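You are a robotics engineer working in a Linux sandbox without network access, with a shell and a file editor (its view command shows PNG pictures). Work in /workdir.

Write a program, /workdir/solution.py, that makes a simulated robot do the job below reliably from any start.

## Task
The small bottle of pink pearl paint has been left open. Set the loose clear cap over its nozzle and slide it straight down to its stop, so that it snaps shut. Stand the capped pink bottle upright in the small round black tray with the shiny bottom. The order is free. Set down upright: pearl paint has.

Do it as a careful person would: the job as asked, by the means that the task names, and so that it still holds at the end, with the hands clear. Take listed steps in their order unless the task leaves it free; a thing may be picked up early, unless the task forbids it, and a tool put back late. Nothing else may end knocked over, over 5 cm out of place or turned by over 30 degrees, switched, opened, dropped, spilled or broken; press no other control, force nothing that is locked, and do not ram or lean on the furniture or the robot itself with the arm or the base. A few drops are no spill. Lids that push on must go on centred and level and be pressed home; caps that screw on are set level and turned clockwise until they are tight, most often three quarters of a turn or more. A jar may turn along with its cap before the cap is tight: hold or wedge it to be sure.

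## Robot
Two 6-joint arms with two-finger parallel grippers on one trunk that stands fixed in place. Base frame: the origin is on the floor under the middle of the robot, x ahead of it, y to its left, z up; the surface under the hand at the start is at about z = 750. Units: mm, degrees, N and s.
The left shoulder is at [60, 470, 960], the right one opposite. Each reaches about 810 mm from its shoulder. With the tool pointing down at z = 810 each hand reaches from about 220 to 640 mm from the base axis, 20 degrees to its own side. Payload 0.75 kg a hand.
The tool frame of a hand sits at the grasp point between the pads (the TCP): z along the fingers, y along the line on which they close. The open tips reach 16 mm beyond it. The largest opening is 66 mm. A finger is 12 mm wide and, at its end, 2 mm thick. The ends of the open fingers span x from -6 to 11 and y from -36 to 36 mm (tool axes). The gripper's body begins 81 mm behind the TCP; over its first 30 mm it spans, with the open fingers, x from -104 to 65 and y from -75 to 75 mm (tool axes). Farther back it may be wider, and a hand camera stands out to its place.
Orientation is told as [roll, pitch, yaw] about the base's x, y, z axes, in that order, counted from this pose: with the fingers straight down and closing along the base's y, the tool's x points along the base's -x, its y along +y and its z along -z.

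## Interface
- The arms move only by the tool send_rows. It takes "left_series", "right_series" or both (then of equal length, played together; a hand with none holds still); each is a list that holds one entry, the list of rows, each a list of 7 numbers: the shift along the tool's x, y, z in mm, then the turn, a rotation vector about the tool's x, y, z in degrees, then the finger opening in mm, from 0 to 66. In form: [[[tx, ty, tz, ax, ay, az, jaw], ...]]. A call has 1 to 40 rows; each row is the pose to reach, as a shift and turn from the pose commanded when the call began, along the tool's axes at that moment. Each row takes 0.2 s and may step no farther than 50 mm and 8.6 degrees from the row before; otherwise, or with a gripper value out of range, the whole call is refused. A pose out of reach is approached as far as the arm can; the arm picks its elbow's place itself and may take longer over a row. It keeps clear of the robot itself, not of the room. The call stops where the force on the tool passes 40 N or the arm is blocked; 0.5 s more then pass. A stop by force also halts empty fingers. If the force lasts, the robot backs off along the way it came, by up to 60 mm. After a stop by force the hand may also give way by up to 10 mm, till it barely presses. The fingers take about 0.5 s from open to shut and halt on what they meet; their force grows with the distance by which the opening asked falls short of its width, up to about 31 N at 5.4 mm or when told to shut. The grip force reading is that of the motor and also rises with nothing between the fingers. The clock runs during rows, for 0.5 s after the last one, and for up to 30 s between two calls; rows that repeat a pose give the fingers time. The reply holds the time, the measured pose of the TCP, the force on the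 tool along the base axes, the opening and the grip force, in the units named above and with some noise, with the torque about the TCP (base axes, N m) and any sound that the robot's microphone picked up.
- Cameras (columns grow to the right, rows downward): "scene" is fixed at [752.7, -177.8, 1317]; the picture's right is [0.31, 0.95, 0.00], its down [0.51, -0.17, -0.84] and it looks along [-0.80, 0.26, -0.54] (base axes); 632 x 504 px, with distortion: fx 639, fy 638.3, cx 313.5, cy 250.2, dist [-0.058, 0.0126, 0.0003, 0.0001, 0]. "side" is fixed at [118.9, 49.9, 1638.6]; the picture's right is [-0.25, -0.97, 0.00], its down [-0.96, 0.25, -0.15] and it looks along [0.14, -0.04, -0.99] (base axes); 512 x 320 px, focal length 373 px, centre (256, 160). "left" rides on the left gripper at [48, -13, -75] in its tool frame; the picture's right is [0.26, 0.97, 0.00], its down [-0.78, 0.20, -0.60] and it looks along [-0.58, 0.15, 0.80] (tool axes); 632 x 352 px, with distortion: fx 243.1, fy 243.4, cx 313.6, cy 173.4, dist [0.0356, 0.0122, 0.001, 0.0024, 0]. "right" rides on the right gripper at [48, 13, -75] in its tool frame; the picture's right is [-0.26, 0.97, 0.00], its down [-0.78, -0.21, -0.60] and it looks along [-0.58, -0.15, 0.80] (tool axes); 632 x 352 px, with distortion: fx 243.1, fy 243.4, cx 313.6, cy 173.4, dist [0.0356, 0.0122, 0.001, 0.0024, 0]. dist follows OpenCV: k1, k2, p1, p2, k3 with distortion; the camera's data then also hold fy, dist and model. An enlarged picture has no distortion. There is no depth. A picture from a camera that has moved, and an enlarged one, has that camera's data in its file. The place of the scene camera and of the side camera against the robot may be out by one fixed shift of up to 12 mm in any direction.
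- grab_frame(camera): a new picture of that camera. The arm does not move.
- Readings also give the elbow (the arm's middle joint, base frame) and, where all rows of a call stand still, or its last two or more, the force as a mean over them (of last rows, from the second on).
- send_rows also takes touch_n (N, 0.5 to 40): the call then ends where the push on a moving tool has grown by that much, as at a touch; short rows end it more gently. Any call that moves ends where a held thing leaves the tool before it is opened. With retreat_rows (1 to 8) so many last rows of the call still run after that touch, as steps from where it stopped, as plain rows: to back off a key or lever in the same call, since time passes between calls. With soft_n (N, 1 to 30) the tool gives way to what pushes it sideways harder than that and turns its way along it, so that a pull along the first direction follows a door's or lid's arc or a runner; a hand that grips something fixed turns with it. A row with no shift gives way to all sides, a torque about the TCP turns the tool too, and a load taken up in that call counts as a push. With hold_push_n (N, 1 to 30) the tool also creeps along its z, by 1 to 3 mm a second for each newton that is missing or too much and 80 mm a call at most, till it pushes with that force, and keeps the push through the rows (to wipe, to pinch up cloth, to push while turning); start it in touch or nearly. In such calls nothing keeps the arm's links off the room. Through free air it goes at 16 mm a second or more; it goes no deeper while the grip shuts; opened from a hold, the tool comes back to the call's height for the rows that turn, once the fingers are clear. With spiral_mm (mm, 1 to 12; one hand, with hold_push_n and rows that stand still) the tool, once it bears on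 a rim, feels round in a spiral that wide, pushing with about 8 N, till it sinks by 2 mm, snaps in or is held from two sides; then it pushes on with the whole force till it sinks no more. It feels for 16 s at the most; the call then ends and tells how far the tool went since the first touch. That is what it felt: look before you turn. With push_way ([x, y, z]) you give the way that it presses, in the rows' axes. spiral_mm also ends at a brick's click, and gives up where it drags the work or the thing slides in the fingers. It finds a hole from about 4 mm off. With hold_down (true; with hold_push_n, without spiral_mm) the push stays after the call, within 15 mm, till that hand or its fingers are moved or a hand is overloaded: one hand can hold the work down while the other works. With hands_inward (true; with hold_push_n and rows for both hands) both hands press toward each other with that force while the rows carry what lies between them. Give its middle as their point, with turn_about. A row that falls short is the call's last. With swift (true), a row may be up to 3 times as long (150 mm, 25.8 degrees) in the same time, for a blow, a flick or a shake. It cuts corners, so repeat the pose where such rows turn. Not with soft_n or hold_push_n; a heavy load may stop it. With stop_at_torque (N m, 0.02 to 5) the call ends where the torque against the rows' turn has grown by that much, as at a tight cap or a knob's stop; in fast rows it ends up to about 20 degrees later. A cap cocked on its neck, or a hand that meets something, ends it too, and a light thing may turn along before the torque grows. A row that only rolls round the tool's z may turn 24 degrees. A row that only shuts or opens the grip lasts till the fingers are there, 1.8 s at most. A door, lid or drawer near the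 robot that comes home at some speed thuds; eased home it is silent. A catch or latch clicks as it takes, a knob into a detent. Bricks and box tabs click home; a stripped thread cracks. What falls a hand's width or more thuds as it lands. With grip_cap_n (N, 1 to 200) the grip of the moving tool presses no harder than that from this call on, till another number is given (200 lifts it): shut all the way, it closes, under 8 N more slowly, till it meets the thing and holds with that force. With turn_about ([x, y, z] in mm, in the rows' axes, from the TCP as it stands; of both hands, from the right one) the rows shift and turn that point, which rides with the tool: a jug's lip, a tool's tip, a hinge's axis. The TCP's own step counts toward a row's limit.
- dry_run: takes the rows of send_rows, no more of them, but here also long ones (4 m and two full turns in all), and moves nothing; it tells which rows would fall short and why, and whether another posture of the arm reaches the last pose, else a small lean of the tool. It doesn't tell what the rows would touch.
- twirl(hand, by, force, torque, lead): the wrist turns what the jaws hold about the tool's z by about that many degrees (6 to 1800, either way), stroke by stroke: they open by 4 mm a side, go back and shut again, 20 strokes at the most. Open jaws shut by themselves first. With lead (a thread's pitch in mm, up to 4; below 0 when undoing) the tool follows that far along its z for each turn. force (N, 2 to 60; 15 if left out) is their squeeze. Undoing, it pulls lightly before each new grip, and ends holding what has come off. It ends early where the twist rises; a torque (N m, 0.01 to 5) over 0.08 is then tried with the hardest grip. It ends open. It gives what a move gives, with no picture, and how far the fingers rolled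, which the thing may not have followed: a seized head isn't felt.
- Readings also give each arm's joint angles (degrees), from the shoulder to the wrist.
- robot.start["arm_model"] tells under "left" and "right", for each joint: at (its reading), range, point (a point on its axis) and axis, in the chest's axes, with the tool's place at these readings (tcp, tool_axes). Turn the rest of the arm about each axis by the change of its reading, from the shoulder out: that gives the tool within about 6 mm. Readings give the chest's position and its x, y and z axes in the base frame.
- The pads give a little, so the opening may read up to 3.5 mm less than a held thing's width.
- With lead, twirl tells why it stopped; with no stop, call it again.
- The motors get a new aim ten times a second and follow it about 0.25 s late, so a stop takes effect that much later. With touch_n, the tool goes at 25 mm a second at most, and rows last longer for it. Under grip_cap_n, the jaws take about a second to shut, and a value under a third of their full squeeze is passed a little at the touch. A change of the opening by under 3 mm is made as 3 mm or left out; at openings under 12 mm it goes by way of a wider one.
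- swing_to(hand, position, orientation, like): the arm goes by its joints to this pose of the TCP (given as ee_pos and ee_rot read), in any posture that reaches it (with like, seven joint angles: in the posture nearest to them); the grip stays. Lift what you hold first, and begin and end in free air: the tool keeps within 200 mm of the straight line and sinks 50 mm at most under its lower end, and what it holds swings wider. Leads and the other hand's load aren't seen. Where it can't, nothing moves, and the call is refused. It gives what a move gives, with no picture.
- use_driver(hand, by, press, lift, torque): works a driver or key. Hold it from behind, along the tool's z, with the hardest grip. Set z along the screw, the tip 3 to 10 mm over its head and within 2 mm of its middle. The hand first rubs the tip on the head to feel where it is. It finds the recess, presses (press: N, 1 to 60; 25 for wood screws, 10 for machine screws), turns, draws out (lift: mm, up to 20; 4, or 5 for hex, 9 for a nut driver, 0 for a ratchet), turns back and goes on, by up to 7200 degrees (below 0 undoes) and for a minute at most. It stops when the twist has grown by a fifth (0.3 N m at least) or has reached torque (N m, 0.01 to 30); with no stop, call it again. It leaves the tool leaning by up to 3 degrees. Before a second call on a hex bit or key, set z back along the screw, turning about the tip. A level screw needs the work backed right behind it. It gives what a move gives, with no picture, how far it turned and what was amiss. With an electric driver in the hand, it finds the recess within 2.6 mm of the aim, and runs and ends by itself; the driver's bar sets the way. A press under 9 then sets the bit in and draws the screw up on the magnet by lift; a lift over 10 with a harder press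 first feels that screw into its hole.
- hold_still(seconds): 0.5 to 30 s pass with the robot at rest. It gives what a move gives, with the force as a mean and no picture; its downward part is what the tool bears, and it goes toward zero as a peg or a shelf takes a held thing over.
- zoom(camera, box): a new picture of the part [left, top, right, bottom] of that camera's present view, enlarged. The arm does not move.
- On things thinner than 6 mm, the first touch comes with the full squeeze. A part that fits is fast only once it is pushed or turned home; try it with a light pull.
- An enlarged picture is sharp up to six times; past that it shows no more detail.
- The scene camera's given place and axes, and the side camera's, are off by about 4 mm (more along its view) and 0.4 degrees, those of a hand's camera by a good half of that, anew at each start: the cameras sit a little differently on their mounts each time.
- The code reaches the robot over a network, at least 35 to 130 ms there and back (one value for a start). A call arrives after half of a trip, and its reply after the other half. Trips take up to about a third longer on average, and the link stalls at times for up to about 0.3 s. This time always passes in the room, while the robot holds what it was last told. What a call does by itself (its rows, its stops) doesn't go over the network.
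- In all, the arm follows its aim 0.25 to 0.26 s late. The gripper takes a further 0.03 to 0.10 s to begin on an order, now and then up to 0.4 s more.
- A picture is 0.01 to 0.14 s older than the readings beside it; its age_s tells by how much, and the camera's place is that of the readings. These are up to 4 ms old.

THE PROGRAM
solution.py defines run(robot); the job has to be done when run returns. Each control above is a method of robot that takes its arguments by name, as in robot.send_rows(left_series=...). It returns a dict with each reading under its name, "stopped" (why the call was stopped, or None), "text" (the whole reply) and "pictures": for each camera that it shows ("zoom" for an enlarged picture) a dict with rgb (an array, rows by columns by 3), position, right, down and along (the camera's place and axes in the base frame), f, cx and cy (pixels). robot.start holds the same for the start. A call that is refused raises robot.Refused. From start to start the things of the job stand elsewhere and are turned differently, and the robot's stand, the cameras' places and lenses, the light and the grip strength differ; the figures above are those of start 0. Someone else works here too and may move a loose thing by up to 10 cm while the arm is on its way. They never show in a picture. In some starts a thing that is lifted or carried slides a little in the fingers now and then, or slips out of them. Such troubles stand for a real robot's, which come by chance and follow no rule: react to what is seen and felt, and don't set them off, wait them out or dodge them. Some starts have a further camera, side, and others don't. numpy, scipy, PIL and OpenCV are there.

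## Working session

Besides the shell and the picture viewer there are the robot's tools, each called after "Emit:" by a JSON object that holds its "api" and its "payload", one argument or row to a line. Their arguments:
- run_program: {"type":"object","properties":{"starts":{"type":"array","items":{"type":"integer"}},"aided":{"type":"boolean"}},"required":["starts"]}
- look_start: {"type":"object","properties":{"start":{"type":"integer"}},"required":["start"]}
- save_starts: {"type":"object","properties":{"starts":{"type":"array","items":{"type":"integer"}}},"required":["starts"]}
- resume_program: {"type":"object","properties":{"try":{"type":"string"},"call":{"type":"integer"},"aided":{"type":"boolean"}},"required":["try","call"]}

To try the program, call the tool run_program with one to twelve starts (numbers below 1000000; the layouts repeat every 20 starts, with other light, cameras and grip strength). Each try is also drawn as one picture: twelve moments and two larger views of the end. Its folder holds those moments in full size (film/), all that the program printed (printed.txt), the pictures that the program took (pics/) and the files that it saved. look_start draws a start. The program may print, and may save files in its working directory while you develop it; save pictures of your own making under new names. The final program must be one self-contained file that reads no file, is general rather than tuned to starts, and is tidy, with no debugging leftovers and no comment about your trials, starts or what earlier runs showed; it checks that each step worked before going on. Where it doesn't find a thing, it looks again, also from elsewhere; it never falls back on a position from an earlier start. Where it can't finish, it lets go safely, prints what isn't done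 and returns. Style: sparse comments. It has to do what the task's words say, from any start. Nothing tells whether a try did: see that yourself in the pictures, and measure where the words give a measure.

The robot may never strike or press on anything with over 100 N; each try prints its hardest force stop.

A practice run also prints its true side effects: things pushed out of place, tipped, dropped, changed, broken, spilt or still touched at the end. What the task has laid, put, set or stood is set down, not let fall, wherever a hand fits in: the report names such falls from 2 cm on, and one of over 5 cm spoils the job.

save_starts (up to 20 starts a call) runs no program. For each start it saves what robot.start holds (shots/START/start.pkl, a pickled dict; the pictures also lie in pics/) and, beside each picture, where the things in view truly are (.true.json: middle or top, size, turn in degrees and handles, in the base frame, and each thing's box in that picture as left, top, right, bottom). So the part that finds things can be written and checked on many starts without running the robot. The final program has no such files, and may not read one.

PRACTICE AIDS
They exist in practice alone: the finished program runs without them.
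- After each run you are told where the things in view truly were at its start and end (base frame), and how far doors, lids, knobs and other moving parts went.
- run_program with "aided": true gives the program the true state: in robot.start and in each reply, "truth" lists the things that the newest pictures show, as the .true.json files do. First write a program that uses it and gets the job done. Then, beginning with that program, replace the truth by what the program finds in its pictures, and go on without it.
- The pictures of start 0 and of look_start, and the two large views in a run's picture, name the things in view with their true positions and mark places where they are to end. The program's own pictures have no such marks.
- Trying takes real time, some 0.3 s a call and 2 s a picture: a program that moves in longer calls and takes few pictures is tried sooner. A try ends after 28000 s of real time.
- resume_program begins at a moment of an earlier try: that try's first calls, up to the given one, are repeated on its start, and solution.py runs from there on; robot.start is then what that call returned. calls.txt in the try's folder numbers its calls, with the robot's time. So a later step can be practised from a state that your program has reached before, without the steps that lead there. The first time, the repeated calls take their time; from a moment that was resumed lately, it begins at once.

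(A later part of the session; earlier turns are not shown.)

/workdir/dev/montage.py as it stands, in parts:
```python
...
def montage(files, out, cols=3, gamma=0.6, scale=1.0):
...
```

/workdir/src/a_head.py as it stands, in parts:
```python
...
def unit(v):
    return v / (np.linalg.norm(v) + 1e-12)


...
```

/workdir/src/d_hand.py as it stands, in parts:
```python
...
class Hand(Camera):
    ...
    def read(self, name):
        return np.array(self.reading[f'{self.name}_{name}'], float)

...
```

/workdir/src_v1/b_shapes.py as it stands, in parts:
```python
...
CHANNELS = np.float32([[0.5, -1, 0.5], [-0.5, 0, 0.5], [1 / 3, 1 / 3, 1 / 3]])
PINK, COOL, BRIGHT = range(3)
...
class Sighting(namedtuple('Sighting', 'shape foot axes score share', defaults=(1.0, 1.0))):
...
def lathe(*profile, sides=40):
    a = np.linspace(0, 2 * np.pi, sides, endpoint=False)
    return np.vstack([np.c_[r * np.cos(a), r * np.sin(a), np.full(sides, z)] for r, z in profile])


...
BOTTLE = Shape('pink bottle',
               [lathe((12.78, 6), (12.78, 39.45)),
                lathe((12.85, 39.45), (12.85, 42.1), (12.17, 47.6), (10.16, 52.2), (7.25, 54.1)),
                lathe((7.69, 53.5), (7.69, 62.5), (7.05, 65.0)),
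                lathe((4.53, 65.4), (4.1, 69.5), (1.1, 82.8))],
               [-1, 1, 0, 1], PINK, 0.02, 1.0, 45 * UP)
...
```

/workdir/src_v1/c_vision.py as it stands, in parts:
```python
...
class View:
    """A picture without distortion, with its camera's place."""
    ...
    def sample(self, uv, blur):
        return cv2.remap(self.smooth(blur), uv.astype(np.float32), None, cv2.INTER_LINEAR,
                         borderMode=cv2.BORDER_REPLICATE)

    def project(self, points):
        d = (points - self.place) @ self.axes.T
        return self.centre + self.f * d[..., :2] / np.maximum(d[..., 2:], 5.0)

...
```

```bash
cd /workdir && cat dev/harness.py dev/rec.py dev/ex11.py; ls runs | tail -12; ls runs/020_start72 runs/020_start72/pics | head -100; cat runs/020_start72/log.txt
```

```text
import os, sys, traceback
_run = run
_match = match
_L = open('log.txt', 'w')
def _say(*a):
    print('%6.1f' % _R.t, len(_R.log), *a, file=_L, flush=True)
_n = [0]; _F = []
_refine = refine
def _show(view, shape, s, cover, who):
    _n[0] += 1
    _F.append(dict(n=_n[0], call=len(_R.log), who=who, name=shape.name, place=view.place, axes=view.axes, f=view.f, centre=view.centre, fingers=view.fingers, cover=cover, fit=s and (s.foot, s.axes, s.score, s.share)))
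    im = (255 * (view.rgb / 255.) ** 0.7).astype('uint8').copy()
    if s is not None:
        b, n, sg = outline(view, s.shape, s.foot, s.axes, cover)
        for u in view.project(s.foot + b @ s.axes.T):
            cv2.circle(im, (int(round(u[0])), int(round(u[1]))), 1, (0, 255, 0), -1)
    cv2.putText(im, '%d %s %s %s' % (_n[0], shape.name, who, s and '%.2f %.2f' % (s.score, s.share)), (5, 40), 0, 0.6, (255, 255, 0), 1)
    cv2.imwrite('fit%03d.jpg' % _n[0], im[..., ::-1])
    _say('  fit', _n[0], shape.name, who, s and '%.2f %.2f foot %s axis %s' % (s.score, s.share, s.foot, np.degrees(s.axis)))
def match(view, shape, middle, guesses, reach, doubt, cover=(), frame=np.eye(3), tries=1):
    s = _match(view, shape, middle, guesses, reach, doubt, cover, frame, tries)
    if shape is TRAY and (s is None or s.score < 0.45 or _F[-1]['name'] == 'tray' and _F[-1]['call'] == len(_R.log) and _F[-1]['fit'][2] > s.score - 0.02): return s
    _show(view, shape, s, list(view.fingers) + list(cover), sys._getframe(1).f_code.co_name)
    return s
def refine(view, shape, origin, axes, cover, doubt, frame=np.eye(3)):
    s = _refine(view, shape, origin, axes, cover, doubt, frame)
    if sys._getframe(1).f_code.co_name == 'weigh_up': _show(view, shape, s, cover, 'kept')
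    return s
_go = Hand.go
def _go2(self, p=None, R=None, step=14.0, load=None):
    q0 = self.joints()
    try:
        _go(self, p, R, step, load)
    finally:
        here = self.pose()[0]; q = self.joints(); c = self.arm.inverse(*self.aim, q)
        _say('go', self.name[0], here, 'err', None if p is None else here - p, 'F', self.read('wrist_force'), 'jaw', self.opening, '' if load is None else 'load %.1f dq %s lag %s' % (load, np.round(q - q0, 2).tolist(), c is not None and np.round(q - c, 2).tolist()), self.reading['stopped'] or '')
Hand.go = _go2
def _wrap(cls, name):
    f = getattr(cls, name)
    def g(self, *a, **k):
        T = things(_R.truth) if _R.truth else {}
        _say('>>', name, *['%s %s' % (n, T[n]) for n in ('cap', 'bottle', 'tray') if n in T])
        try:
            return f(self, *a, **k)
        except Exception as e:
            _say('!!', name, type(e).__name__, e)
            raise
    setattr(cls, name, g)
for _k in ('survey', 'pick', 'press', 'carry', 'deliver', 'set_down', 'let_go', 'cap_bottle', 'restand', 'recover', 'inspect', 'look_at'):
    if hasattr(Job, _k): _wrap(Job, _k)
def run(robot):
    global _R
    np.set_printoptions(suppress=True, precision=1, linewidth=250)
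    _R = Recorder(robot)
    try:
        _run(_R)
    finally:
        pickle.dump(_F, open('fits.pkl', 'wb'))
        for name, kw, r in _R.log:
            if r.get('stopped') or 'click' in r.get('text', '') or 'thud' in r.get('text', ''): _say('TEXT', r.get('t'), r['text'][:400].replace('\n', ' | '))

import pickle
class Recorder:
    def __init__(self, robot):
        self._r = robot; self.start = robot.start; self.Refused = robot.Refused; self.log = []; self.truth = robot.start.get('truth'); self.t = 0
    def __getattr__(self, name):
        def f(**kw):
            r = getattr(self._r, name)(**kw)
            self.log.append((name, kw, r))
            if r.get('truth'): self.truth = r['truth']
            self.t = r.get('t', self.t)
            return r
        return f
def things(truth):
    out = {}
    ts = truth['things'] if isinstance(truth, dict) else truth
    bs = sorted([t for t in ts if t['name'] == 'pearl paint bottle'], key=lambda t: t['centre'][1])
    cs = sorted([t for t in ts if t['name'] == 'pearl paint cap'], key=lambda t: t['centre'][1])
    if bs: out['bottle'] = np.array(bs[0]['centre'])
    if cs: out['cap'] = np.array(cs[0]['centre'])
    if len(bs) > 1: out['blue'] = np.array(bs[-1]['centre'])
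    for t in ts:
        if t['name'] == 'paint tray' and 'centre' in t: out['tray'] = np.array(t['centre']); out['yaw'] = t['yaw']
    return out
_adv = Job.advance
def _advance(self):
    if not getattr(self, 'probed', False):
        self.probed = True
        st = self.look_at(self.find(BOTTLE))
        _say('OPEN wears', self.wears_cap(st[0], self.known[BOTTLE.name]))
    return _adv(self)
Job.advance = _advance
019_start65
019_start67
019_start69
019_start70
020_start72
020_start73
020_start74
020_start75
020_start76
020_start77
020_start78
020_start79
runs/020_start72:
calls.txt
film
film.png
fit001.jpg
fit002.jpg
fit003.jpg
fit004.jpg
fit005.jpg
fit006.jpg
fit007.jpg
fit008.jpg
fit009.jpg
fit010.jpg
fit011.jpg
fit012.jpg
fit013.jpg
fit014.jpg
fit015.jpg
fit016.jpg
fit017.jpg
fit018.jpg
fit019.jpg
fit020.jpg
fit021.jpg
fit022.jpg
fit023.jpg
fit024.jpg
fit025.jpg
fit026.jpg
fit027.jpg
fit028.jpg
fit029.jpg
fit030.jpg
fit031.jpg
fit032.jpg
fit033.jpg
fit034.jpg
fit035.jpg
fit036.jpg
fit037.jpg
fit038.jpg
fit039.jpg
fit040.jpg
fit041.jpg
fit042.jpg
fit043.jpg
fit044.jpg
fit045.jpg
fit046.jpg
fit047.jpg
fit048.jpg
fit049.jpg
fits.pkl
log.txt
pics
printed.txt
solution.py

runs/020_start72/pics:
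000_left.json
000_left.png
000_right.json
000_right.png
000_scene.json
000_scene.png
000_side.json
000_side.png
006_zoom.json
006_zoom.png
007_zoom.json
007_zoom.png
008_zoom.json
008_zoom.png
009_zoom.json
009_zoom.png
010_zoom.json
010_zoom.png
014_zoom.json
014_zoom.png
015_zoom.json
015_zoom.png
016_zoom.json
016_zoom.png
019_zoom.json
019_zoom.png
025_zoom.json
025_zoom.png
026_zoom.json
026_zoom.png
027_zoom.json
027_zoom.png
031_zoom.json
031_zoom.png
032_zoom.json
032_zoom.png
038_zoom.json
038_zoom.png
039_zoom.json
039_zoom.png
   0.0 0 >> survey cap [ 470. -120.  760.] bottle [372.  33. 791.] tray [328. 129. 756.]
   7.7 3 go r [ 255.3 -141.7 1000.7] err [ 0.3 -1.7  0.7] F [ -7.2 -13.2  -6.2] jaw 65.9  
   9.1 5   fit 1 fingers calibrate 0.88 0.50 foot [ 0.3 -2.3  2.8] axis [ 0.   0.1 57.3]
   9.1 7   fit 2 tray identify 0.75 0.50 foot [326.  129.1 745.6] axis [-0.   0.5 57.3]
   9.1 9   fit 3 cap identify 0.87 1.00 foot [ 476.2 -117.8  750.9] axis [-0.9  0.5 57.3]
   9.1 9   fit 4 cap identify 0.85 1.00 foot [ 471.2 -118.2  756.5] axis [56.6  5.2 -7.2]
  12.4 10 go r [ 344.1 -140.7  999.5] err [-0.9 -0.7 -0.5] F [ -8.8 -10.3  -4.1] jaw 65.9  
  13.8 13   fit 5 pink bottle identify 0.78 1.00 foot [367.2  30.5 753.2] axis [ 0.4  0.4 57.3]
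  13.8 13   fit 6 pink bottle identify 0.28 1.00 foot [354.7  -2.7 751.6] axis [19.4 50.3 19.5]
  16.5 15 go r [ 435.3 -140.3  998.6] err [ 0.3 -0.3 -1.4] F [-18.  -14.5  -7.9] jaw 65.9  
  24.4 19 go l [ 254.9  142.1 1000.3] err [-0.1  2.1  0.3] F [-6.7 14.6 -7.1] jaw 65.9  
  25.8 21   fit 7 fingers calibrate 0.89 0.50 foot [-0.7 -3.3  0.8] axis [ 0.  -0.1 57.3]
  25.8 23   fit 8 blue bottle identify 0.71 1.00 foot [526.9 244.3 766. ] axis [-2.8 -0.7 57.2]
  25.8 23   fit 9 blue bottle identify 0.28 1.00 foot [521.9 243.8 770.4] axis [55.9 12.5  1. ]
  25.8 23 >> look_at cap [ 470. -120.  760.] bottle [372.  33. 791.] tray [328. 129. 756.]
  31.6 24 go l [370.   31.2 886.2] err [-0.1  0.7 -1.8] F [-15.7  21.5  -3.3] jaw 65.9  
  33.1 26   fit 10 pink bottle identify 0.76 1.00 foot [379.9  30.2 750. ] axis [-3.2 -0.9 57.2]
  33.1 26   fit 11 pink bottle identify 0.22 1.00 foot [334.2  56.5 772.5] axis [ 46.7 -33.2   1.2]
  33.1 27   fit 12 cap wears_cap 0.57 0.15 foot [371.9  30.1 813. ] axis [-0.9  0.4 57.3]
  33.1 27 OPEN wears True
  33.1 27 >> cap_bottle cap [ 470. -120.  760.] bottle [372.  33. 791.] tray [328. 129. 756.]
  33.1 27 >> pick cap [ 470. -120.  760.] bottle [372.  33. 791.] tray [328. 129. 756.]
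  36.0 28 go l [370.6  30.9 928.6] err [ 0.3  0.  -1.4] F [-2.6  4.4 -9.5] jaw 65.9  
  43.6 30 go r [ 455.1 -130.   886.4] err [-1.2 -0.9 -1.6] F [-12.5 -11.9   0.5] jaw 65.9  
  43.6 32   fit 13 pink bottle identify 0.72 0.73 foot [368.6  29.3 749. ] axis [-0.2  0.3 57.3]
  43.6 32   fit 14 pink bottle identify 0.24 0.90 foot [312.9  38.6 760.2] axis [54.1 18.7  1.9]
  43.6 34   fit 15 cap identify 0.84 1.00 foot [ 471.  -119.4  747.8] axis [-0.7 -0.4 57.3]
  43.6 34   fit 16 cap identify 0.70 1.00 foot [ 478.  -115.9  745. ] axis [-52.4 -23.3  -0. ]
  47.4 36 go r [ 453.4 -134.6  888.8] err [-0.2 -0.5  0.8] F [15.5 14.5 -2. ] jaw 32.0  
  49.8 37 go r [ 463.8 -125.2  812. ] err [0.  0.2 0. ] F [-12.4 -10.    3.9] jaw 32.0  
  49.8 38   fit 17 cap track 0.87 1.00 foot [ 469.9 -119.9  750.4] axis [ 0.5  0.2 57.3]
  51.7 39 go r [ 470.2 -119.5  769.2] err [-0.1  0.3 -1.5] F [-13.8 -11.4   4.6] jaw 32.0  
  53.1 40 go r [ 470.4 -119.8  768.7] err [ 0.1 -0.  -2. ] F [11.9 10.9 -8. ] jaw 32.0  
  54.5 41 go r [ 470.5 -119.8  770.8] err [ 0.2 -0.   0.1] F [ 7.2  5.4 -7.3] jaw 32.0  
  54.5 42   fit 18 cap track 0.86 1.00 foot [ 470.4 -119.4  750.4] axis [ 0.2  0.  57.3]
  58.9 44 go r [ 470.5 -120.5  886.7] err [-0.1 -0.6 -1.3] F [-0.5 -0.8 -8.8] jaw 10.6  
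  62.3 45 go r [366.4  26.1 881.7] err [-0.5  0.2 -0.6] F [ -9.1 -16.3   1.2] jaw 10.6  
  62.3 46   fit 19 pink bottle identify 0.73 0.92 foot [372.7  33.1 751.8] axis [-0.1 -0.1 57.3]
  62.3 46   fit 20 pink bottle identify 0.22 0.97 foot [328.7  27.1 753.1] axis [53.1 21.4  2.1]
  62.3 47   fit 21 cap kept 0.89 0.83 foot [366.2  26.4 859.3] axis [-1.2 -1.3 57.3]
  64.1 48 go r [373.   32.6 866.7] err [-0.2 -0.5 -1.1] F [-15.3 -23.3  -1.6] jaw 10.6  
  64.1 49   fit 22 pink bottle track 0.74 0.95 foot [373.1  32.9 749.9] axis [ 0.1  0.  57.3]
  65.6 50 go r [373.4  32.7 858.1] err [-0.5 -0.4 -1.7] F [0.5 0.9 4.7] jaw 10.6  
  67.0 51 go r [373.2  32.8 857.9] err [-0.7 -0.3 -1.9] F [11.3 19.2 -3. ] jaw 10.6  
  68.4 52 go r [373.6  32.1 856.1] err [-0.3 -1.  -3.7] F [11.3 18.9 -2.9] jaw 10.6  
  69.8 53 go r [374.1  32.7 859.7] err [ 0.2 -0.4 -0.1] F [ 4.8  7.3 -5.1] jaw 10.6  
  69.8 54   fit 23 pink bottle track 0.73 0.92 foot [372.8  32.8 749.7] axis [ 0.   0.  57.3]
  71.5 55 go r [373.4  32.7 846.5] err [-0.  -0.3 -1.3] F [2.6 4.8 5.3] jaw 10.6  
  72.9 56 go r [372.8  31.6 843.3] err [-0.6 -1.4 -4.5] F [10.5 17.  -3.7] jaw 10.6  
  74.3 57 go r [373.6  33.  848.2] err [0.2 0.  0.4] F [-3.9 -5.7 -7.7] jaw 10.6  
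  74.3 58   fit 24 pink bottle track 0.70 0.73 foot [373.3  32.6 750.1] axis [-0.   0.  57.3]
  75.8 59 go r [373.   32.6 839.1] err [-0.4 -0.4 -0.7] F [4.5 5.5 5.7] jaw 10.6  
  77.2 60 go r [373.6  32.7 838.4] err [ 0.2 -0.3 -1.4] F [-6.5 -9.7  1. ] jaw 10.6  
  78.7 61 go r [372.8  32.2 837.4] err [-0.6 -0.8 -2.4] F [ 7.3 11.6 -4.6] jaw 10.6  
  80.0 62 go r [374.6  34.6 841.5] err [1.2 1.6 1.7] F [ 4.4  8.3 -4.2] jaw 10.6  
  81.4 63 go r [373.4  33.1 838.9] err [-0.   0.1 -0.9] F [15.2 24.  -1.2] jaw 10.6  
  81.4 63 >> press cap [372.  32. 829.] bottle [372.  33. 791.] tray [328. 129. 756.]
  82.8 64 go r [373.6  32.9 836.8] err [ 0.2 -0.1 -0.6] F [-3.9 -7.8  1.6] jaw 10.6 load 0.0 dq [0.0, 0.02, 0.39, -0.09, -0.51, -0.06] lag [-0.03, 0.82, 0.0, 0.12, 0.09, -0.23] 
  84.2 65 go r [373.6  33.1 837. ] err [0.2 0.1 1.7] F [ -7.7 -13.1   3.8] jaw 10.6 load 0.0 dq [0.01, -0.06, 0.08, -0.0, -0.13, 0.01] lag [-0.02, 0.21, 0.53, -0.08, 0.25, -0.29] 
  85.6 66 go r [373.4  33.8 837. ] err [-0.   0.8  1.5] F [-10.2 -16.6   3.8] jaw 10.6 load 3.0 dq [0.02, 0.24, -0.47, 0.09, 0.33, 0.09] lag [0.03, 0.1, 0.31, 0.01, 0.02, -0.21] 
  87.0 67 go r [373.4  33.2 836.9] err [-0.   0.2  1.4] F [12.7 20.   7.4] jaw 10.6 load 6.0 dq [-0.0, -0.33, 0.68, -0.1, -0.55, -0.06] lag [0.09, 1.18, -0.23, 0.1, -0.04, -0.07] 
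  88.4 68 go r [373.4  33.2 836.9] err [-0.   0.2  1.5] F [-12.5 -18.7   9.4] jaw 10.6 load 9.0 dq [-0.02, 0.29, -0.59, 0.07, 0.6, 0.24] lag [0.07, -0.66, 0.0, -0.04, 0.03, -0.01] 
  89.8 69 go r [373.3  32.8 835.6] err [-0.1 -0.2  0.2] F [ 9.1 15.8 15.6] jaw 10.6 load 13.5 dq [0.01, 0.06, 0.12, -0.06, -0.09, -0.27] lag [0.02, -0.25, -1.18, 0.04, 0.42, 0.09] 
  91.2 70 go r [373.3  32.8 835.6] err [-0.1 -0.2  1.5] F [ 9.6 17.3 17.9] jaw 10.6 load 13.5 dq [-0.03, -0.19, 0.39, 0.09, -0.39, 0.04] lag [0.01, -0.91, -0.88, 0.01, 0.2, -0.25] 
  92.6 71 go r [373.5  33.2 835.6] err [0.1 0.2 1.5] F [ 1.3  1.3 20.4] jaw 10.6 load 16.0 dq [0.0, 0.22, -0.44, 0.0, 0.32, -0.0] lag [-0.06, -1.48, -0.47, 0.2, 0.28, -0.19] 
  94.0 72 go r [373.4  32.8 835.8] err None F [-10.7 -17.9  -2.8] jaw 10.6 load 0.0 dq [0.02, 0.07, -0.19, -0.11, 0.32, 0.06] lag [0.01, 1.6, 0.15, -0.08, 0.37, 0.04] 
  95.4 73 go r [373.3  33.4 842.2] err [-0.1  0.6 -1.6] F [-2.  -2.7 -7.7] jaw 10.6 load 0.0 dq [0.01, -0.36, -0.55, 0.11, 0.81, -0.04] lag [0.05, 2.99, 0.47, -0.03, -0.05, 0.09] 
  95.4 74   fit 25 pink bottle track 0.67 0.53 foot [372.3  32.  756.8] axis [ 0.1  0.4 57.3]
  96.9 75 go r [372.9  32.1 839.4] err [-0.5 -0.7 -1.3] F [ 3.2  7.1 -4.8] jaw 10.6 load 0.0 dq [0.0, -0.11, 0.76, -0.11, -0.54, 0.04] lag [0.06, 2.69, -0.03, 0.1, 0.35, -0.02] 
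  98.3 76 go r [372.7  32.1 836.6] err [-0.7 -0.7 -1.3] F [1.3 0.6 5.5] jaw 10.6 load 0.0 dq [0.02, 0.14, 0.27, -0.0, -0.41, 0.02] lag [0.08, 0.45, 0.02, -0.13, 0.33, 0.12] 
  99.7 77 go r [373.2  32.7 835.8] err [-0.2 -0.1  0.7] F [-3.9 -6.8  5.8] jaw 10.6 load 0.0 dq [-0.01, 0.08, 0.02, -0.0, -0.3, -0.01] lag [0.11, 0.35, 0.12, -0.13, 0.41, 0.17] 
 101.1 78 go r [373.6  33.2 835.8] err [0.2 0.4 1.5] F [-6.7 -9.1  4.4] jaw 10.6 load 0.0 dq [-0.01, -0.1, 0.23, -0.0, -0.43, -0.0] lag [0.08, 0.19, 0.01, -0.13, 0.09, 0.14] 
 102.5 79 go r [373.6  33.2 835.8] err [0.2 0.4 1.5] F [-13.  -21.3   3.7] jaw 10.6 load 3.0 dq [-0.0, 0.29, -0.58, 0.0, 0.59, -0.01] lag [0.06, 0.12, 0.25, -0.14, 0.15, 0.12] 
 102.5 79 >> let_go cap [372.  32. 826.] bottle [372.  32. 791.] tray [328. 129. 756.]
 103.9 80 go r [373.6  32.8 835.9] err None F [ -9.4 -14.9  -2.8] jaw 10.6 load 0.0 dq [-0.02, -0.01, -0.01, 0.0, 0.12, -0.02] lag [-0.03, 1.52, 0.33, 0.03, 0.17, -0.04] 
 107.5 82 go r [371.1  27.9 875.2] err [ 0.6  0.4 -2.8] F [ 0.1  0.8 -8.3] jaw 30.6  
 108.9 83 go r [370.9  27.6 885.7] err [-0.2 -0.3 -2.3] F [-1.2 -2.2 -8. ] jaw 30.6  
 108.9 83 >> deliver cap [372.  31. 826.] bottle [372.  31. 791.] tray [328. 129. 756.]
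 108.9 83 >> pick cap [372.  31. 826.] bottle [372.  31. 791.] tray [328. 129. 756.]
 112.1 84 go r [370.7  27.6 930.1] err [-0.2  0.   0.1] F [-16.9 -27.2  -6.3] jaw 30.6  
 120.6 86 go l [373.8  31.3 886.6] err [-0.2  0.1 -1.4] F [-15.5  22.6  -3.3] jaw 65.9  
 120.6 88   fit 26 pink bottle identify 0.70 1.00 foot [372.   26.  750.9] axis [-0.1  0.1 57.3]
 120.6 88   fit 27 pink bottle identify 0.19 1.00 foot [352.5  71.7 762.1] axis [ 28.2 -49.9  -1.1]
 124.1 90 go l [372.6  24.3 886.7] err [-0.4 -0.4 -1.3] F [-1.6  2.8  2.2] jaw 44.0  
 126.1 91 go l [372.5  25.1 830. ] err [-0.5  0.4 -0. ] F [ 3.7 -6.   5.4] jaw 44.0  
 126.1 92   fit 28 pink bottle track 0.68 1.00 foot [371.6  25.8 748.9] axis [ 0.2  0.  57.3]
 128.0 93 go l [372.3  24.7 787.2] err [-0.7  0.5 -0.8] F [ 4.2 -5.2  5.9] jaw 44.0  
 129.4 94 go l [372.3  24.8 786. ] err [-0.7  0.6 -2. ] F [-11.6  17.    3. ] jaw 44.0  
 130.8 95 go l [372.9  23.6 788.2] err [-0.1 -0.6  0.2] F [-4.1  6.5 -6.7] jaw 44.0  
 130.8 96   fit 29 pink bottle track 0.63 1.00 foot [371.9  25.6 749.7] axis [ 0.   0.1 57.3]
 132.5 97 >> carry cap [372.  31. 826.] bottle [372.  31. 792.] tray [328. 129. 756.]
 134.1 98 go l [373.3  23.5 815.6] err [-0.1  0.1 -3.4] F [-2.7  4.4 -9.4] jaw 23.8  
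 134.1 99   fit 30 pink bottle kept 0.57 0.90 foot [371.8  25.6 777.2] axis [ 0.1 -0.  57.3]
 134.1 99   fit 31 pink bottle weigh_up 0.57 0.90 foot [371.8  25.6 777.2] axis [ 0.1 -0.  57.3]
 134.1 99   fit 32 pink bottle weigh_up 0.57 0.89 foot [371.8  25.6 777.2] axis [ 0.1 -0.  57.3]
 134.1 99   fit 33 pink bottle weigh_up 0.39 0.93 foot [373.2  23.9 769. ] axis [ 2.  -0.5 57.3]
 134.1 99   fit 34 pink bottle weigh_up 0.33 0.93 foot [386.7   4.4 765.3] axis [-19.7  24.   48.2]
 136.6 100 go l [350.5  74.5 819.3] err [ 0.4 -0.8  2.3] F [ 11.8 -18.3  -4.7] jaw 23.8  
 136.6 101   fit 35 pink bottle kept 0.49 0.89 foot [349.   76.9 780.7] axis [ 0.  -0.  57.3]
 136.6 101   fit 36 pink bottle weigh_up 0.46 0.88 foot [348.5  76.9 782.9] axis [ 0.3  1.6 57.3]
 136.6 101   fit 37 pink bottle weigh_up 0.49 0.89 foot [349.   76.9 780.7] axis [ 0.  -0.1 57.3]
 136.6 101   fit 38 pink bottle weigh_up 0.37 0.91 foot [349.1  75.  776.6] axis [ 1.5  0.4 57.3]
 136.6 101   fit 39 pink bottle weigh_up 0.35 0.93 foot [361.9  54.5 767.1] axis [-17.2  25.2  48.5]
 139.1 102 go l [327.6 125.5 822.4] err [ 0.3 -1.4  3.8] F [ 11.3 -16.4  -4.8] jaw 23.8  
 139.1 103   fit 40 pink bottle kept 0.46 0.89 foot [326.5 127.6 784.1] axis [-0.2  0.2 57.3]
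 139.1 103   fit 41 pink bottle weigh_up 0.53 0.82 foot [325.7 128.  788.5] axis [-0.3  3.7 57.2]
 139.1 103   fit 42 pink bottle weigh_up 0.46 0.89 foot [326.5 127.6 784. ] axis [-0.2  0.2 57.3]
 139.1 103   fit 43 pink bottle weigh_up 0.46 0.89 foot [326.5 127.5 783.8] axis [ 0.   0.1 57.3]
 139.1 103   fit 44 pink bottle weigh_up 0.33 0.92 foot [335.5 103.1 772. ] axis [-13.4  28.3  48. ]
 139.1 104   fit 45 tray identify 0.73 0.62 foot [328.2 122.4 748.8] axis [ 0.1  0.1 57.3]
 139.1 104 >> set_down cap [325. 134. 859.] bottle [326. 134. 825.] tray [328. 129. 756.]
 141.3 105 go l [328.7 121.1 804.2] err [-0.6  1.  -0.1] F [-8.4 13.   3.4] jaw 23.8  
 142.7 106 go l [328.2 121.5 793.7] err [-1.1  1.4 -1.6] F [-5.7  6.8  4.1] jaw 23.8  
 144.1 107 go l [329.4 119.8 796.9] err [ 0.1 -0.3  1.6] F [ 6.2 -8.6 -7.5] jaw 23.8  
 145.5 108 go l [330.6 118.8 796.3] err [ 1.3 -1.3  1. ] F [ 0.4 -1.1  4.9] jaw 23.8  
 146.9 109 go l [329.7 120.2 794.3] err [ 0.4  0.1 -1. ] F [ 1.  -1.5  3.5] jaw 23.8  
 148.3 110 go l [329.9 119.6 793.3] err [ 0.6 -0.5  0.5] F [ 2.2 -3.   5.6] jaw 23.8 load 0.0 dq [0.0, 0.11, 0.04, 0.04, -0.35, -0.0] lag [-0.04, 0.16, 0.14, -0.15, 0.03, 0.42] 
 149.7 111 go l [329.4 120.1 792.4] err [ 0.1 -0.   0.6] F [-0.2 -0.1  5.5] jaw 23.8 load 0.0 dq [0.02, 0.05, 0.12, -0.03, -0.08, -0.05] lag [-0.0, 0.1, 0.39, -0.15, -0.2, 0.36] 
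 151.1 112 go l [329.3 120.2 791.1] err [-0.   0.1  0.2] F [-7.7 11.5  3.9] jaw 23.8 load 0.0 dq [-0.02, 0.24, -0.14, 0.08, 0.12, -0.08] lag [0.03, 0.23, 0.69, -0.09, 0.16, 0.27] 
 152.4 113 go l [329.6 120.  790.1] err [ 0.3 -0.1  0.5] F [-4.5  4.8  6.8] jaw 23.8 load 0.0 dq [0.0, 0.06, 0.15, -0.09, -0.43, -0.22] lag [-0.01, 0.13, -0.04, -0.04, 0.08, 0.04] 
 153.8 114 go l [329.8 119.6 790.1] err [ 0.5 -0.5  1.5] F [-5.2  6.1  5.2] jaw 23.8 load 0.0 dq [0.01, 0.07, -0.14, -0.0, 0.08, 0.31] lag [0.01, 0.08, 0.67, -0.17, 0.13, 0.04] 
 155.2 115 go l [329.9 119.5 790.1] err [ 0.6 -0.6  1.5] F [ 4.8 -6.3 14.9] jaw 23.8 load 3.0 dq [-0.01, -0.03, 0.05, 0.02, -0.13, -0.02] lag [0.03, -0.22, -0.28, -0.15, 0.17, 0.31] 
 155.2 115 >> let_go cap [328. 128. 827.] bottle [329. 128. 793.] tray [328. 129. 756.]
 156.7 116 go l [329.9 119.5 790.2] err None F [-0.1  0.5 -3.4] jaw 23.8 load 0.0 dq [0.0, -0.01, -0.0, 0.0, 0.01, -0.0] lag [-0.01, 1.44, 0.31, 0.0, 0.09, 0.03] 
 160.3 118 go l [330.7 119.1 835.2] err [ 0.8 -0.4  2.7] F [-1.1  2.  -9.3] jaw 43.8  
 161.9 119 go l [330.9 118.8 889.3] err [ 0.2 -0.3  1.3] F [-1.5  2.5 -9.8] jaw 43.8  
 161.9 119 >> inspect cap [329. 128. 827.] bottle [329. 128. 793.] tray [328. 129. 756.]
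 161.9 120   fit 46 pink bottle identify 0.72 1.00 foot [330.  122.8 753.5] axis [ 0.1  0.1 57.3]
 161.9 120   fit 47 pink bottle identify 0.20 1.00 foot [365.5 143.4 774.4] axis [-46.3 -33.8  -0.5]
 161.9 121   fit 48 tray identify 0.78 0.75 foot [329.6 123.1 747.4] axis [-0.   0.2 57.3]
 161.9 122   fit 49 cap wears_cap 0.83 0.48 foot [330.7 122.5 816.4] axis [-1.9  0.9 57.3]
 164.3 123 go l [330.8 118.9 930.9] err [-0.1  0.1  0.9] F [-1.4  2.8 -9.7] jaw 43.8  
```

```bash
cd /workdir && for d in runs/020_start7*; do echo $d; grep -E "wears|!!" $d/log.txt; cat $d/printed.txt; done; head -20 runs/020_start72/calls.txt; cat dev/montage.py
```

```text
runs/020_start72
  33.1 27   fit 12 cap wears_cap 0.57 0.15 foot [371.9  30.1 813. ] axis [-0.9  0.4 57.3]
  33.1 27 OPEN wears True
 161.9 122   fit 49 cap wears_cap 0.83 0.48 foot [330.7 122.5 816.4] axis [-1.9  0.9 57.3]
runs/020_start73
  34.3 27   fit 12 cap wears_cap 0.21 0.78 foot [270.4  12.3 817.1] axis [-1.2 -0.4 57.3]
  34.3 27 OPEN wears False
 159.4 118   fit 55 cap wears_cap 0.80 0.34 foot [318.7 141.6 816.9] axis [-2.   1.2 57.2]
runs/020_start74
  43.3 31   fit 12 cap wears_cap None
  43.3 31 OPEN wears False
 173.6 125   fit 59 cap wears_cap 0.74 0.53 foot [277.8  81.  816.5] axis [ 1.2 -1.  57.3]
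runs/020_start75
  40.2 31   fit 12 cap wears_cap None
  40.2 31 OPEN wears False
 163.8 126   fit 70 cap wears_cap 0.23 0.77 foot [326.4 188.6 818.7] axis [-1.6 -0.3 57.3]
runs/020_start76
  44.3 35   fit 14 cap wears_cap 0.18 0.75 foot [329.7 -35.4 816.4] axis [ 0.6  0.9 57.3]
  44.3 35 OPEN wears False
 174.5 135   fit 55 cap wears_cap 0.27 0.74 foot [445.2  97.7 816.2] axis [ 0.1 -0.  57.3]
runs/020_start77
  36.9 28   fit 12 cap wears_cap None
  36.9 28 OPEN wears False
 165.9 135   fit 77 cap wears_cap 0.43 0.72 foot [312.6 102.4 816.5] axis [ 0.  -0.2 57.3]
runs/020_start78
  37.0 29   fit 14 cap wears_cap None
  37.0 29 OPEN wears False
 191.1 149   fit 72 cap wears_cap 0.88 0.84 foot [356.6  96.3 815.7] axis [-0.  -0.3 57.3]
runs/020_start79
  20.9 20   fit 12 cap wears_cap None
  20.9 20 OPEN wears False
 129.4 109   fit 68 cap wears_cap 0.90 0.84 foot [335.9  71.2 815.9] axis [-0.  -0.1 57.3]
1 1.6 s swing_to
2 3.3 s swing_to
3 7.7 s send_rows
4 9.1 s send_rows
5 9.2 s zoom
6 9.4 s zoom
7 9.5 s zoom
8 9.7 s zoom
9 9.9 s zoom
10 12.4 s send_rows
11 13.8 s send_rows
12 13.9 s zoom
13 14.0 s zoom
14 14.3 s zoom
15 16.5 s send_rows
16 17.9 s send_rows
17 18.0 s zoom
18 20.0 s swing_to
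19 24.4 s send_rows
20 25.8 s send_rows
import sys, numpy as np
from PIL import Image, ImageDraw
def montage(files, out, cols=3, gamma=0.6, scale=1.0):
    ims=[Image.open(f).convert('RGB') if isinstance(f,str) else Image.fromarray(f) for f in files]
    if scale!=1: ims=[i.resize((int(i.width*scale),int(i.height*scale)),Image.LANCZOS) for i in ims]
    w=max(i.width for i in ims)
    rows=[ims[k:k+cols] for k in range(0,len(ims),cols)]
    H=sum(max(i.height for i in r) for r in rows)
    W=Image.new('RGB',(w*min(cols,len(ims)),H)); y=0; n=0
    for r in rows:
        for k,i in enumerate(r):
            a=(255*(np.asarray(i)/255.)**gamma).astype('uint8'); im=Image.fromarray(a)
            if isinstance(files[n],str): ImageDraw.Draw(im).text((3,3),'/'.join(files[n].split('/')[-3:]).replace('/pics',''),fill=(255,255,0))
            W.paste(im,(k*w,y)); n+=1
        y+=max(i.height for i in r)
    W.save(out)
if __name__=='__main__':
    a=sys.argv[1:]
    montage(a[3:],a[0],int(a[1]),float(a[2]))
```

```bash
cd /workdir && F=""; for d in runs/020_start7*; do for n in $(grep -E "fit [0-9]+ cap wears" $d/log.txt | awk '{print $4}'); do F="$F $d/fit$(printf %03d $n).jpg"; done; done; python3 - <<EOF
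import sys; sys.path.insert(0,'dev')
from montage import montage
montage("$F".split(),'pics/m.png',4,1.0,0.62)
EOF
```

```text
(no output)
```

View /workdir/pics/m.png

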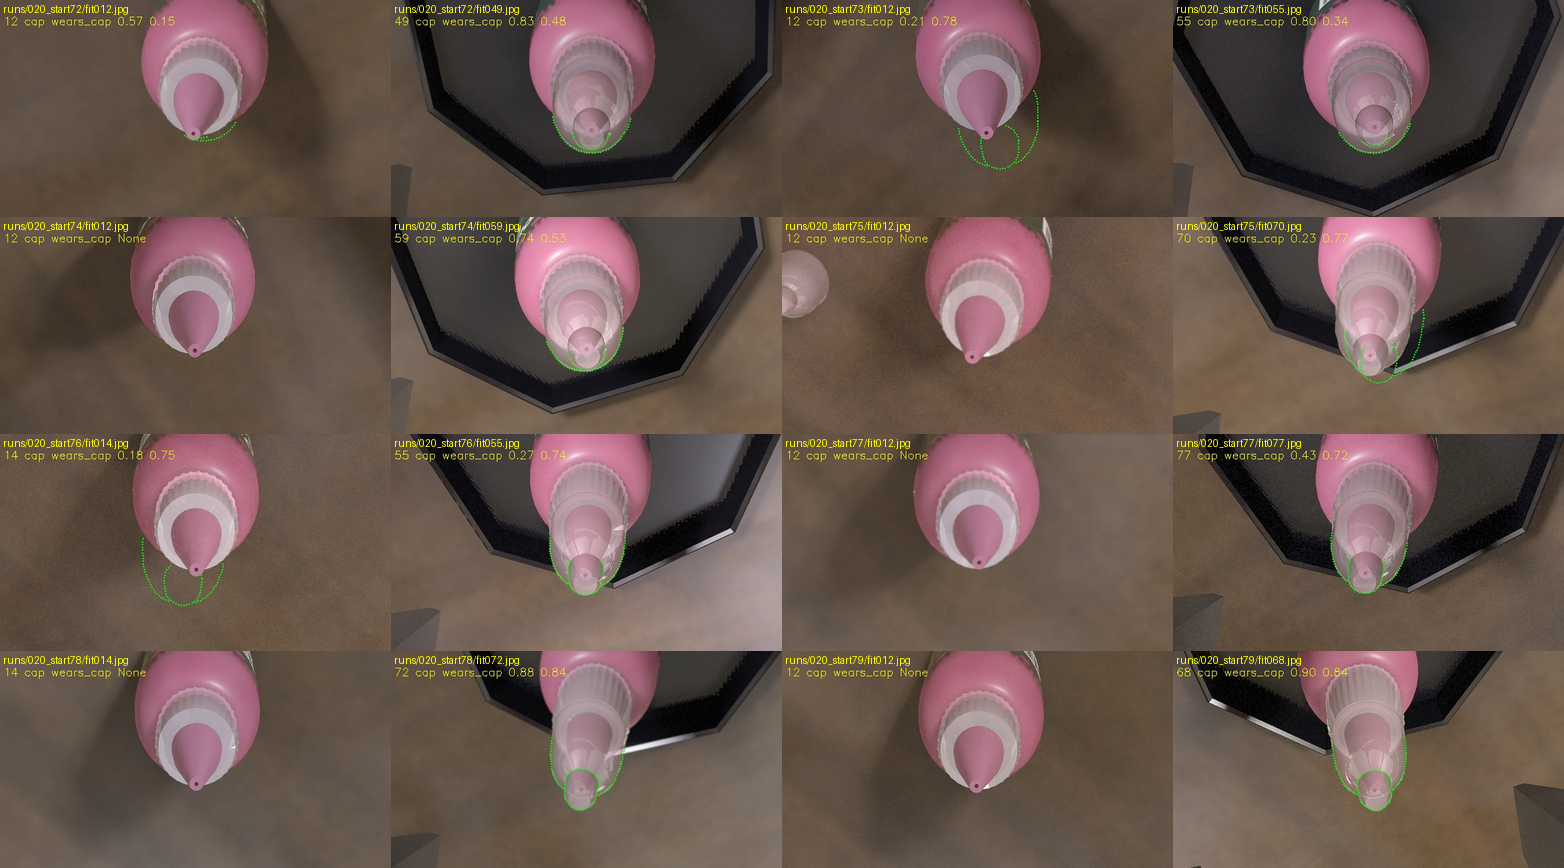

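```bash
cd /workdir && cat > dev/offl.py <<'EOF'
import glob, pickle, sys, os, numpy as np
from PIL import Image
ns = {}
exec(''.join(open(f).read() for f in sorted(glob.glob('/workdir/src/[a-f]_*.py'))), ns)
globals().update(ns)
np.set_printoptions(suppress=True, precision=2, linewidth=220)
def load(d):
    F = pickle.load(open(d + '/fits.pkl', 'rb'))
    calls = [int(l.split()[0]) for l in open(d + '/calls.txt') if l.split()[-1] == 'zoom' or ' zoom' in l]
    pics = sorted(glob.glob(d + '/pics/*_zoom.png'))
    m = dict(zip(calls, pics))
    for f in F: f['pic'] = m.get(f['call'])
    return F
def view_of(f):
    rgb = np.asarray(Image.open(f['pic']).convert('RGB'))
    v = View(dict(rgb=rgb, position=f['place'], right=f['axes'][0], down=f['axes'][1], along=f['axes'][2], f=f['f'], cx=f['centre'][0] + .5, cy=f['centre'][1] + .5))
    v.fingers = f['fingers']
    return v
EOF
python3 - <<'EOF'
import sys; sys.path.insert(0,'/workdir/dev')
from offl import *
for d in sorted(glob.glob('/workdir/runs/020_start7*')):
    F=load(d); print(d, len(F), sum(f['pic'] is None for f in F), len(glob.glob(d+'/pics/*_zoom.png')), sum('zoom' in l for l in open(d+'/calls.txt')))
EOF
```

```text
/workdir/runs/020_start72 49 0 37 37
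/workdir/runs/020_start73 55 0 38 38
/workdir/runs/020_start74 59 0 40 40
/workdir/runs/020_start75 70 0 43 43
/workdir/runs/020_start76 55 0 40 40
/workdir/runs/020_start77 77 0 48 48
/workdir/runs/020_start78 72 0 46 46
/workdir/runs/020_start79 68 0 40 40
```

```bash
cd /workdir && cat > dev/w1.py <<'EOF'
import sys; sys.path.insert(0,'/workdir/dev')
from offl import *
def pinkness(view, bottle, radius, height):
    points = bottle.foot + lathe((radius, height)) @ bottle.axes.T
    out = points - points.mean(0)
    facing = out @ unit(view.place - points.mean(0))
    near = points[facing > 0.6 * facing.max()]
    return np.median(np.log(view.sample(view.project(near)[None], 1.0)[0]) @ CHANNELS[PINK])
for d in sorted(glob.glob('/workdir/runs/020_start7*')):
    F=load(d)
    for f in F:
        if f['name']=='pink bottle' and f['who'] in('identify','track') and f['fit'] and f['fit'][2]>0.5:
            b=Sighting(BOTTLE,*f['fit']); v=view_of(f)
            p=[pinkness(v,b,r,z) for r,z in ((12.6,44),(11.5,50),(7.69,59),(5.8,65.2),(4.2,68),(3.2,73),(2.2,78))]
            el=np.degrees(np.arcsin(unit(v.place-b.middle)[2]))
            print(d[-2:],f['n'],f['who'],'el %.0f dist %.0f'%(el,np.linalg.norm(v.place-b.middle)),np.array(p), 'ratio %.2f'%((p[5]-p[2])/(p[1]-p[2])))
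EOF
python3 dev/w1.py
```

```text
72 5 identify el 57 dist 335 [0.48 0.48 0.12 0.07 0.37 0.37 0.37] ratio 0.70
72 10 identify el 72 dist 177 [0.46 0.5  0.23 0.09 0.38 0.38 0.38] ratio 0.57
72 13 identify el 40 dist 249 [0.46 0.42 0.12 0.08 0.34 0.34 0.34] ratio 0.72
72 19 identify el 65 dist 169 [0.48 0.48 0.12 0.08 0.37 0.37 0.37] ratio 0.70
72 22 track el 67 dist 154 [0.47 0.48 0.12 0.08 0.37 0.37 0.37] ratio 0.70
72 23 track el 66 dist 148 [0.48 0.48 0.12 0.08 0.38 0.38 0.37] ratio 0.71
72 24 track el 64 dist 137 [0.48 0.48 0.11 0.07 0.37 0.2  0.16] ratio 0.23
72 25 track el 62 dist 125 [0.48 0.48 0.11 0.12 0.16 0.12 0.09] ratio 0.02
72 26 identify el 73 dist 176 [0.47 0.51 0.23 0.13 0.22 0.19 0.17] ratio -0.12
72 28 track el 67 dist 123 [0.48 0.5  0.13 0.12 0.21 0.18 0.12] ratio 0.12
72 29 track el 56 dist 85 [0.49 0.49 0.1  0.12 0.2  0.17 0.14] ratio 0.19
72 46 identify el 75 dist 174 [0.49 0.5  0.25 0.14 0.21 0.21 0.2 ] ratio -0.14
73 2 identify el 59 dist 317 [0.49 0.51 0.13 0.1  0.4  0.39 0.39] ratio 0.69
73 10 identify el 74 dist 172 [0.48 0.52 0.19 0.12 0.4  0.4  0.4 ] ratio 0.64
73 19 identify el 69 dist 157 [0.49 0.52 0.15 0.11 0.4  0.4  0.4 ] ratio 0.67
73 22 track el 66 dist 146 [0.49 0.52 0.14 0.11 0.4  0.4  0.4 ] ratio 0.68
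73 23 track el 65 dist 139 [0.5  0.53 0.14 0.11 0.4  0.4  0.31] ratio 0.67
73 24 track el 65 dist 139 [0.5  0.52 0.14 0.11 0.4  0.4  0.4 ] ratio 0.67
73 25 track el 63 dist 129 [0.5  0.52 0.13 0.1  0.39 0.19 0.17] ratio 0.15
73 26 track el 61 dist 117 [0.5  0.52 0.13 0.15 0.18 0.14 0.11] ratio 0.04
73 27 identify el 74 dist 174 [0.47 0.52 0.21 0.15 0.24 0.23 0.19] ratio 0.08
73 29 track el 67 dist 121 [0.48 0.51 0.13 0.14 0.19 0.15 0.11] ratio 0.07
73 30 track el 55 dist 82 [0.51 0.49 0.09 0.15 0.2  0.2  0.14] ratio 0.26
73 52 identify el 77 dist 174 [0.5  0.52 0.29 0.16 0.25 0.26 0.23] ratio -0.11
74 2 identify el 68 dist 301 [0.46 0.49 0.13 0.07 0.38 0.38 0.37] ratio 0.70
74 10 identify el 75 dist 168 [0.43 0.49 0.21 0.08 0.38 0.38 0.38] ratio 0.61
74 17 identify el 74 dist 166 [0.44 0.5  0.21 0.08 0.38 0.38 0.39] ratio 0.60
74 20 track el 73 dist 152 [0.45 0.5  0.18 0.08 0.39 0.38 0.38] ratio 0.63
74 21 track el 72 dist 144 [0.46 0.5  0.16 0.08 0.38 0.38 0.21] ratio 0.67
74 22 track el 70 dist 132 [0.46 0.5  0.13 0.1  0.21 0.19 0.11] ratio 0.16
74 23 track el 70 dist 125 [0.47 0.49 0.13 0.13 0.21 0.17 0.1 ] ratio 0.11
74 24 identify el 72 dist 177 [0.45 0.47 0.19 0.13 0.2  0.19 0.16] ratio 0.01
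74 26 track el 65 dist 123 [0.47 0.48 0.1  0.12 0.17 0.14 0.1 ] ratio 0.11
74 27 track el 54 dist 86 [0.48 0.46 0.08 0.12 0.16 0.15 0.12] ratio 0.21
74 28 track el 55 dist 87 [0.48 0.46 0.07 0.12 0.16 0.16 0.13] ratio 0.23
74 56 identify el 74 dist 177 [0.48 0.48 0.23 0.14 0.23 0.21 0.18] ratio -0.05
75 2 identify el 54 dist 344 [0.51 0.5  0.12 0.09 0.4  0.39 0.39] ratio 0.73
75 10 identify el 72 dist 171 [0.48 0.52 0.18 0.09 0.39 0.39 0.39] ratio 0.63
75 13 identify el 52 dist 199 [0.48 0.43 0.14 0.08 0.37 0.38 0.35] ratio 0.82
75 19 identify el 65 dist 166 [0.49 0.49 0.14 0.09 0.4  0.4  0.39] ratio 0.73
75 22 track el 65 dist 153 [0.51 0.5  0.13 0.09 0.39 0.39 0.39] ratio 0.69
75 23 track el 64 dist 144 [0.49 0.51 0.13 0.09 0.39 0.39 0.39] ratio 0.70
75 24 track el 62 dist 133 [0.5  0.5  0.13 0.09 0.4  0.19 0.16] ratio 0.17
75 25 track el 59 dist 123 [0.5  0.49 0.12 0.14 0.17 0.12 0.1 ] ratio -0.01
75 26 identify el 64 dist 179 [0.48 0.49 0.11 0.12 0.2  0.17 0.12] ratio 0.16
75 28 track el 56 dist 127 [0.49 0.47 0.08 0.11 0.15 0.13 0.11] ratio 0.13
75 29 track el 45 dist 91 [0.48 0.45 0.07 0.12 0.13 0.12 0.11] ratio 0.14
75 67 identify el 67 dist 176 [0.48 0.48 0.17 0.13 0.25 0.24 0.17] ratio 0.21
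76 4 identify el 69 dist 300 [0.46 0.47 0.13 0.07 0.38 0.37 0.37] ratio 0.73
76 12 identify el 73 dist 176 [0.44 0.5  0.22 0.08 0.37 0.38 0.38] ratio 0.59
76 20 identify el 73 dist 167 [0.44 0.49 0.2  0.08 0.37 0.38 0.38] ratio 0.61
76 23 track el 72 dist 154 [0.46 0.5  0.17 0.08 0.37 0.37 0.38] ratio 0.62
76 24 track el 71 dist 146 [0.45 0.5  0.17 0.08 0.38 0.38 0.19] ratio 0.64
76 25 track el 70 dist 135 [0.46 0.49 0.14 0.07 0.37 0.2  0.18] ratio 0.16
76 26 track el 67 dist 124 [0.46 0.48 0.12 0.12 0.17 0.14 0.09] ratio 0.04
76 27 identify el 64 dist 180 [0.48 0.49 0.13 0.13 0.2  0.18 0.14] ratio 0.13
76 29 track el 55 dist 124 [0.48 0.45 0.09 0.13 0.16 0.15 0.11] ratio 0.16
76 30 track el 44 dist 89 [0.47 0.42 0.08 0.13 0.13 0.14 0.13] ratio 0.18
76 52 identify el 67 dist 174 [0.5  0.5  0.16 0.14 0.25 0.22 0.17] ratio 0.18
77 5 identify el 68 dist 300 [0.46 0.48 0.15 0.07 0.38 0.38 0.37] ratio 0.68
77 10 identify el 75 dist 175 [0.45 0.5  0.23 0.08 0.37 0.38 0.38] ratio 0.56
77 19 identify el 67 dist 168 [0.47 0.48 0.13 0.08 0.38 0.38 0.38] ratio 0.70
77 22 track el 66 dist 154 [0.48 0.49 0.12 0.08 0.38 0.38 0.38] ratio 0.71
77 23 track el 64 dist 145 [0.48 0.49 0.11 0.08 0.38 0.38 0.38] ratio 0.71
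77 24 track el 62 dist 135 [0.49 0.49 0.11 0.08 0.38 0.17 0.15] ratio 0.14
77 25 track el 60 dist 124 [0.48 0.48 0.11 0.13 0.15 0.12 0.1 ] ratio 0.01
77 26 identify el 63 dist 177 [0.48 0.5  0.13 0.13 0.21 0.18 0.13] ratio 0.15
77 28 track el 56 dist 123 [0.49 0.46 0.08 0.12 0.14 0.14 0.11] ratio 0.15
77 29 track el 45 dist 85 [0.48 0.43 0.07 0.13 0.14 0.12 0.11] ratio 0.15
77 74 identify el 67 dist 172 [0.5  0.51 0.16 0.14 0.25 0.24 0.17] ratio 0.24
78 2 identify el 55 dist 335 [0.49 0.49 0.11 0.07 0.38 0.38 0.38] ratio 0.72
78 12 identify el 75 dist 170 [0.45 0.49 0.2  0.08 0.38 0.38 0.38] ratio 0.62
78 15 identify el 49 dist 217 [0.48 0.45 0.11 0.07 0.37 0.36 0.36] ratio 0.73
78 23 identify el 65 dist 168 [0.46 0.48 0.13 0.08 0.38 0.38 0.38] ratio 0.71
78 26 track el 66 dist 154 [0.47 0.48 0.12 0.08 0.38 0.38 0.38] ratio 0.71
78 27 track el 65 dist 146 [0.47 0.48 0.12 0.08 0.37 0.38 0.38] ratio 0.71
78 28 track el 64 dist 146 [0.48 0.48 0.12 0.08 0.38 0.38 0.38] ratio 0.72
78 29 track el 63 dist 135 [0.47 0.48 0.11 0.07 0.38 0.19 0.16] ratio 0.20
78 30 track el 62 dist 132 [0.47 0.47 0.12 0.08 0.36 0.17 0.13] ratio 0.16
78 31 track el 61 dist 124 [0.48 0.47 0.11 0.12 0.16 0.12 0.09] ratio 0.01
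78 32 identify el 52 dist 185 [0.49 0.47 0.1  0.12 0.21 0.19 0.16] ratio 0.24
78 34 track el 44 dist 119 [0.47 0.36 0.06 0.11 0.13 0.12 0.11] ratio 0.18
78 35 track el 33 dist 85 [0.46 0.34 0.05 0.1  0.11 0.1  0.1 ] ratio 0.17
78 36 track el 32 dist 82 [0.45 0.33 0.05 0.11 0.11 0.09 0.1 ] ratio 0.14
78 69 identify el 60 dist 164 [0.49 0.48 0.11 0.12 0.21 0.19 0.14] ratio 0.22
79 2 identify el 58 dist 334 [0.48 0.48 0.09 0.06 0.36 0.37 0.36] ratio 0.71
79 10 identify el 75 dist 175 [0.43 0.47 0.19 0.07 0.36 0.36 0.36] ratio 0.59
79 13 identify el 51 dist 214 [0.47 0.43 0.11 0.05 0.35 0.34 0.35] ratio 0.71
79 21 identify el 65 dist 169 [0.45 0.46 0.11 0.06 0.36 0.36 0.36] ratio 0.71
79 24 track el 64 dist 155 [0.46 0.47 0.1  0.06 0.36 0.37 0.36] ratio 0.72
79 25 track el 63 dist 148 [0.46 0.46 0.1  0.06 0.37 0.36 0.37] ratio 0.72
79 26 track el 61 dist 137 [0.46 0.47 0.1  0.06 0.36 0.17 0.16] ratio 0.20
79 27 track el 59 dist 126 [0.47 0.46 0.1  0.1  0.17 0.1  0.08] ratio 0.02
79 28 identify el 54 dist 189 [0.47 0.46 0.1  0.1  0.19 0.17 0.13] ratio 0.21
79 30 track el 45 dist 128 [0.45 0.36 0.05 0.1  0.12 0.11 0.09] ratio 0.18
79 31 track el 34 dist 91 [0.43 0.33 0.04 0.09 0.12 0.14 0.11] ratio 0.32
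79 65 identify el 58 dist 173 [0.47 0.46 0.1  0.1  0.2  0.18 0.14] ratio 0.23
```

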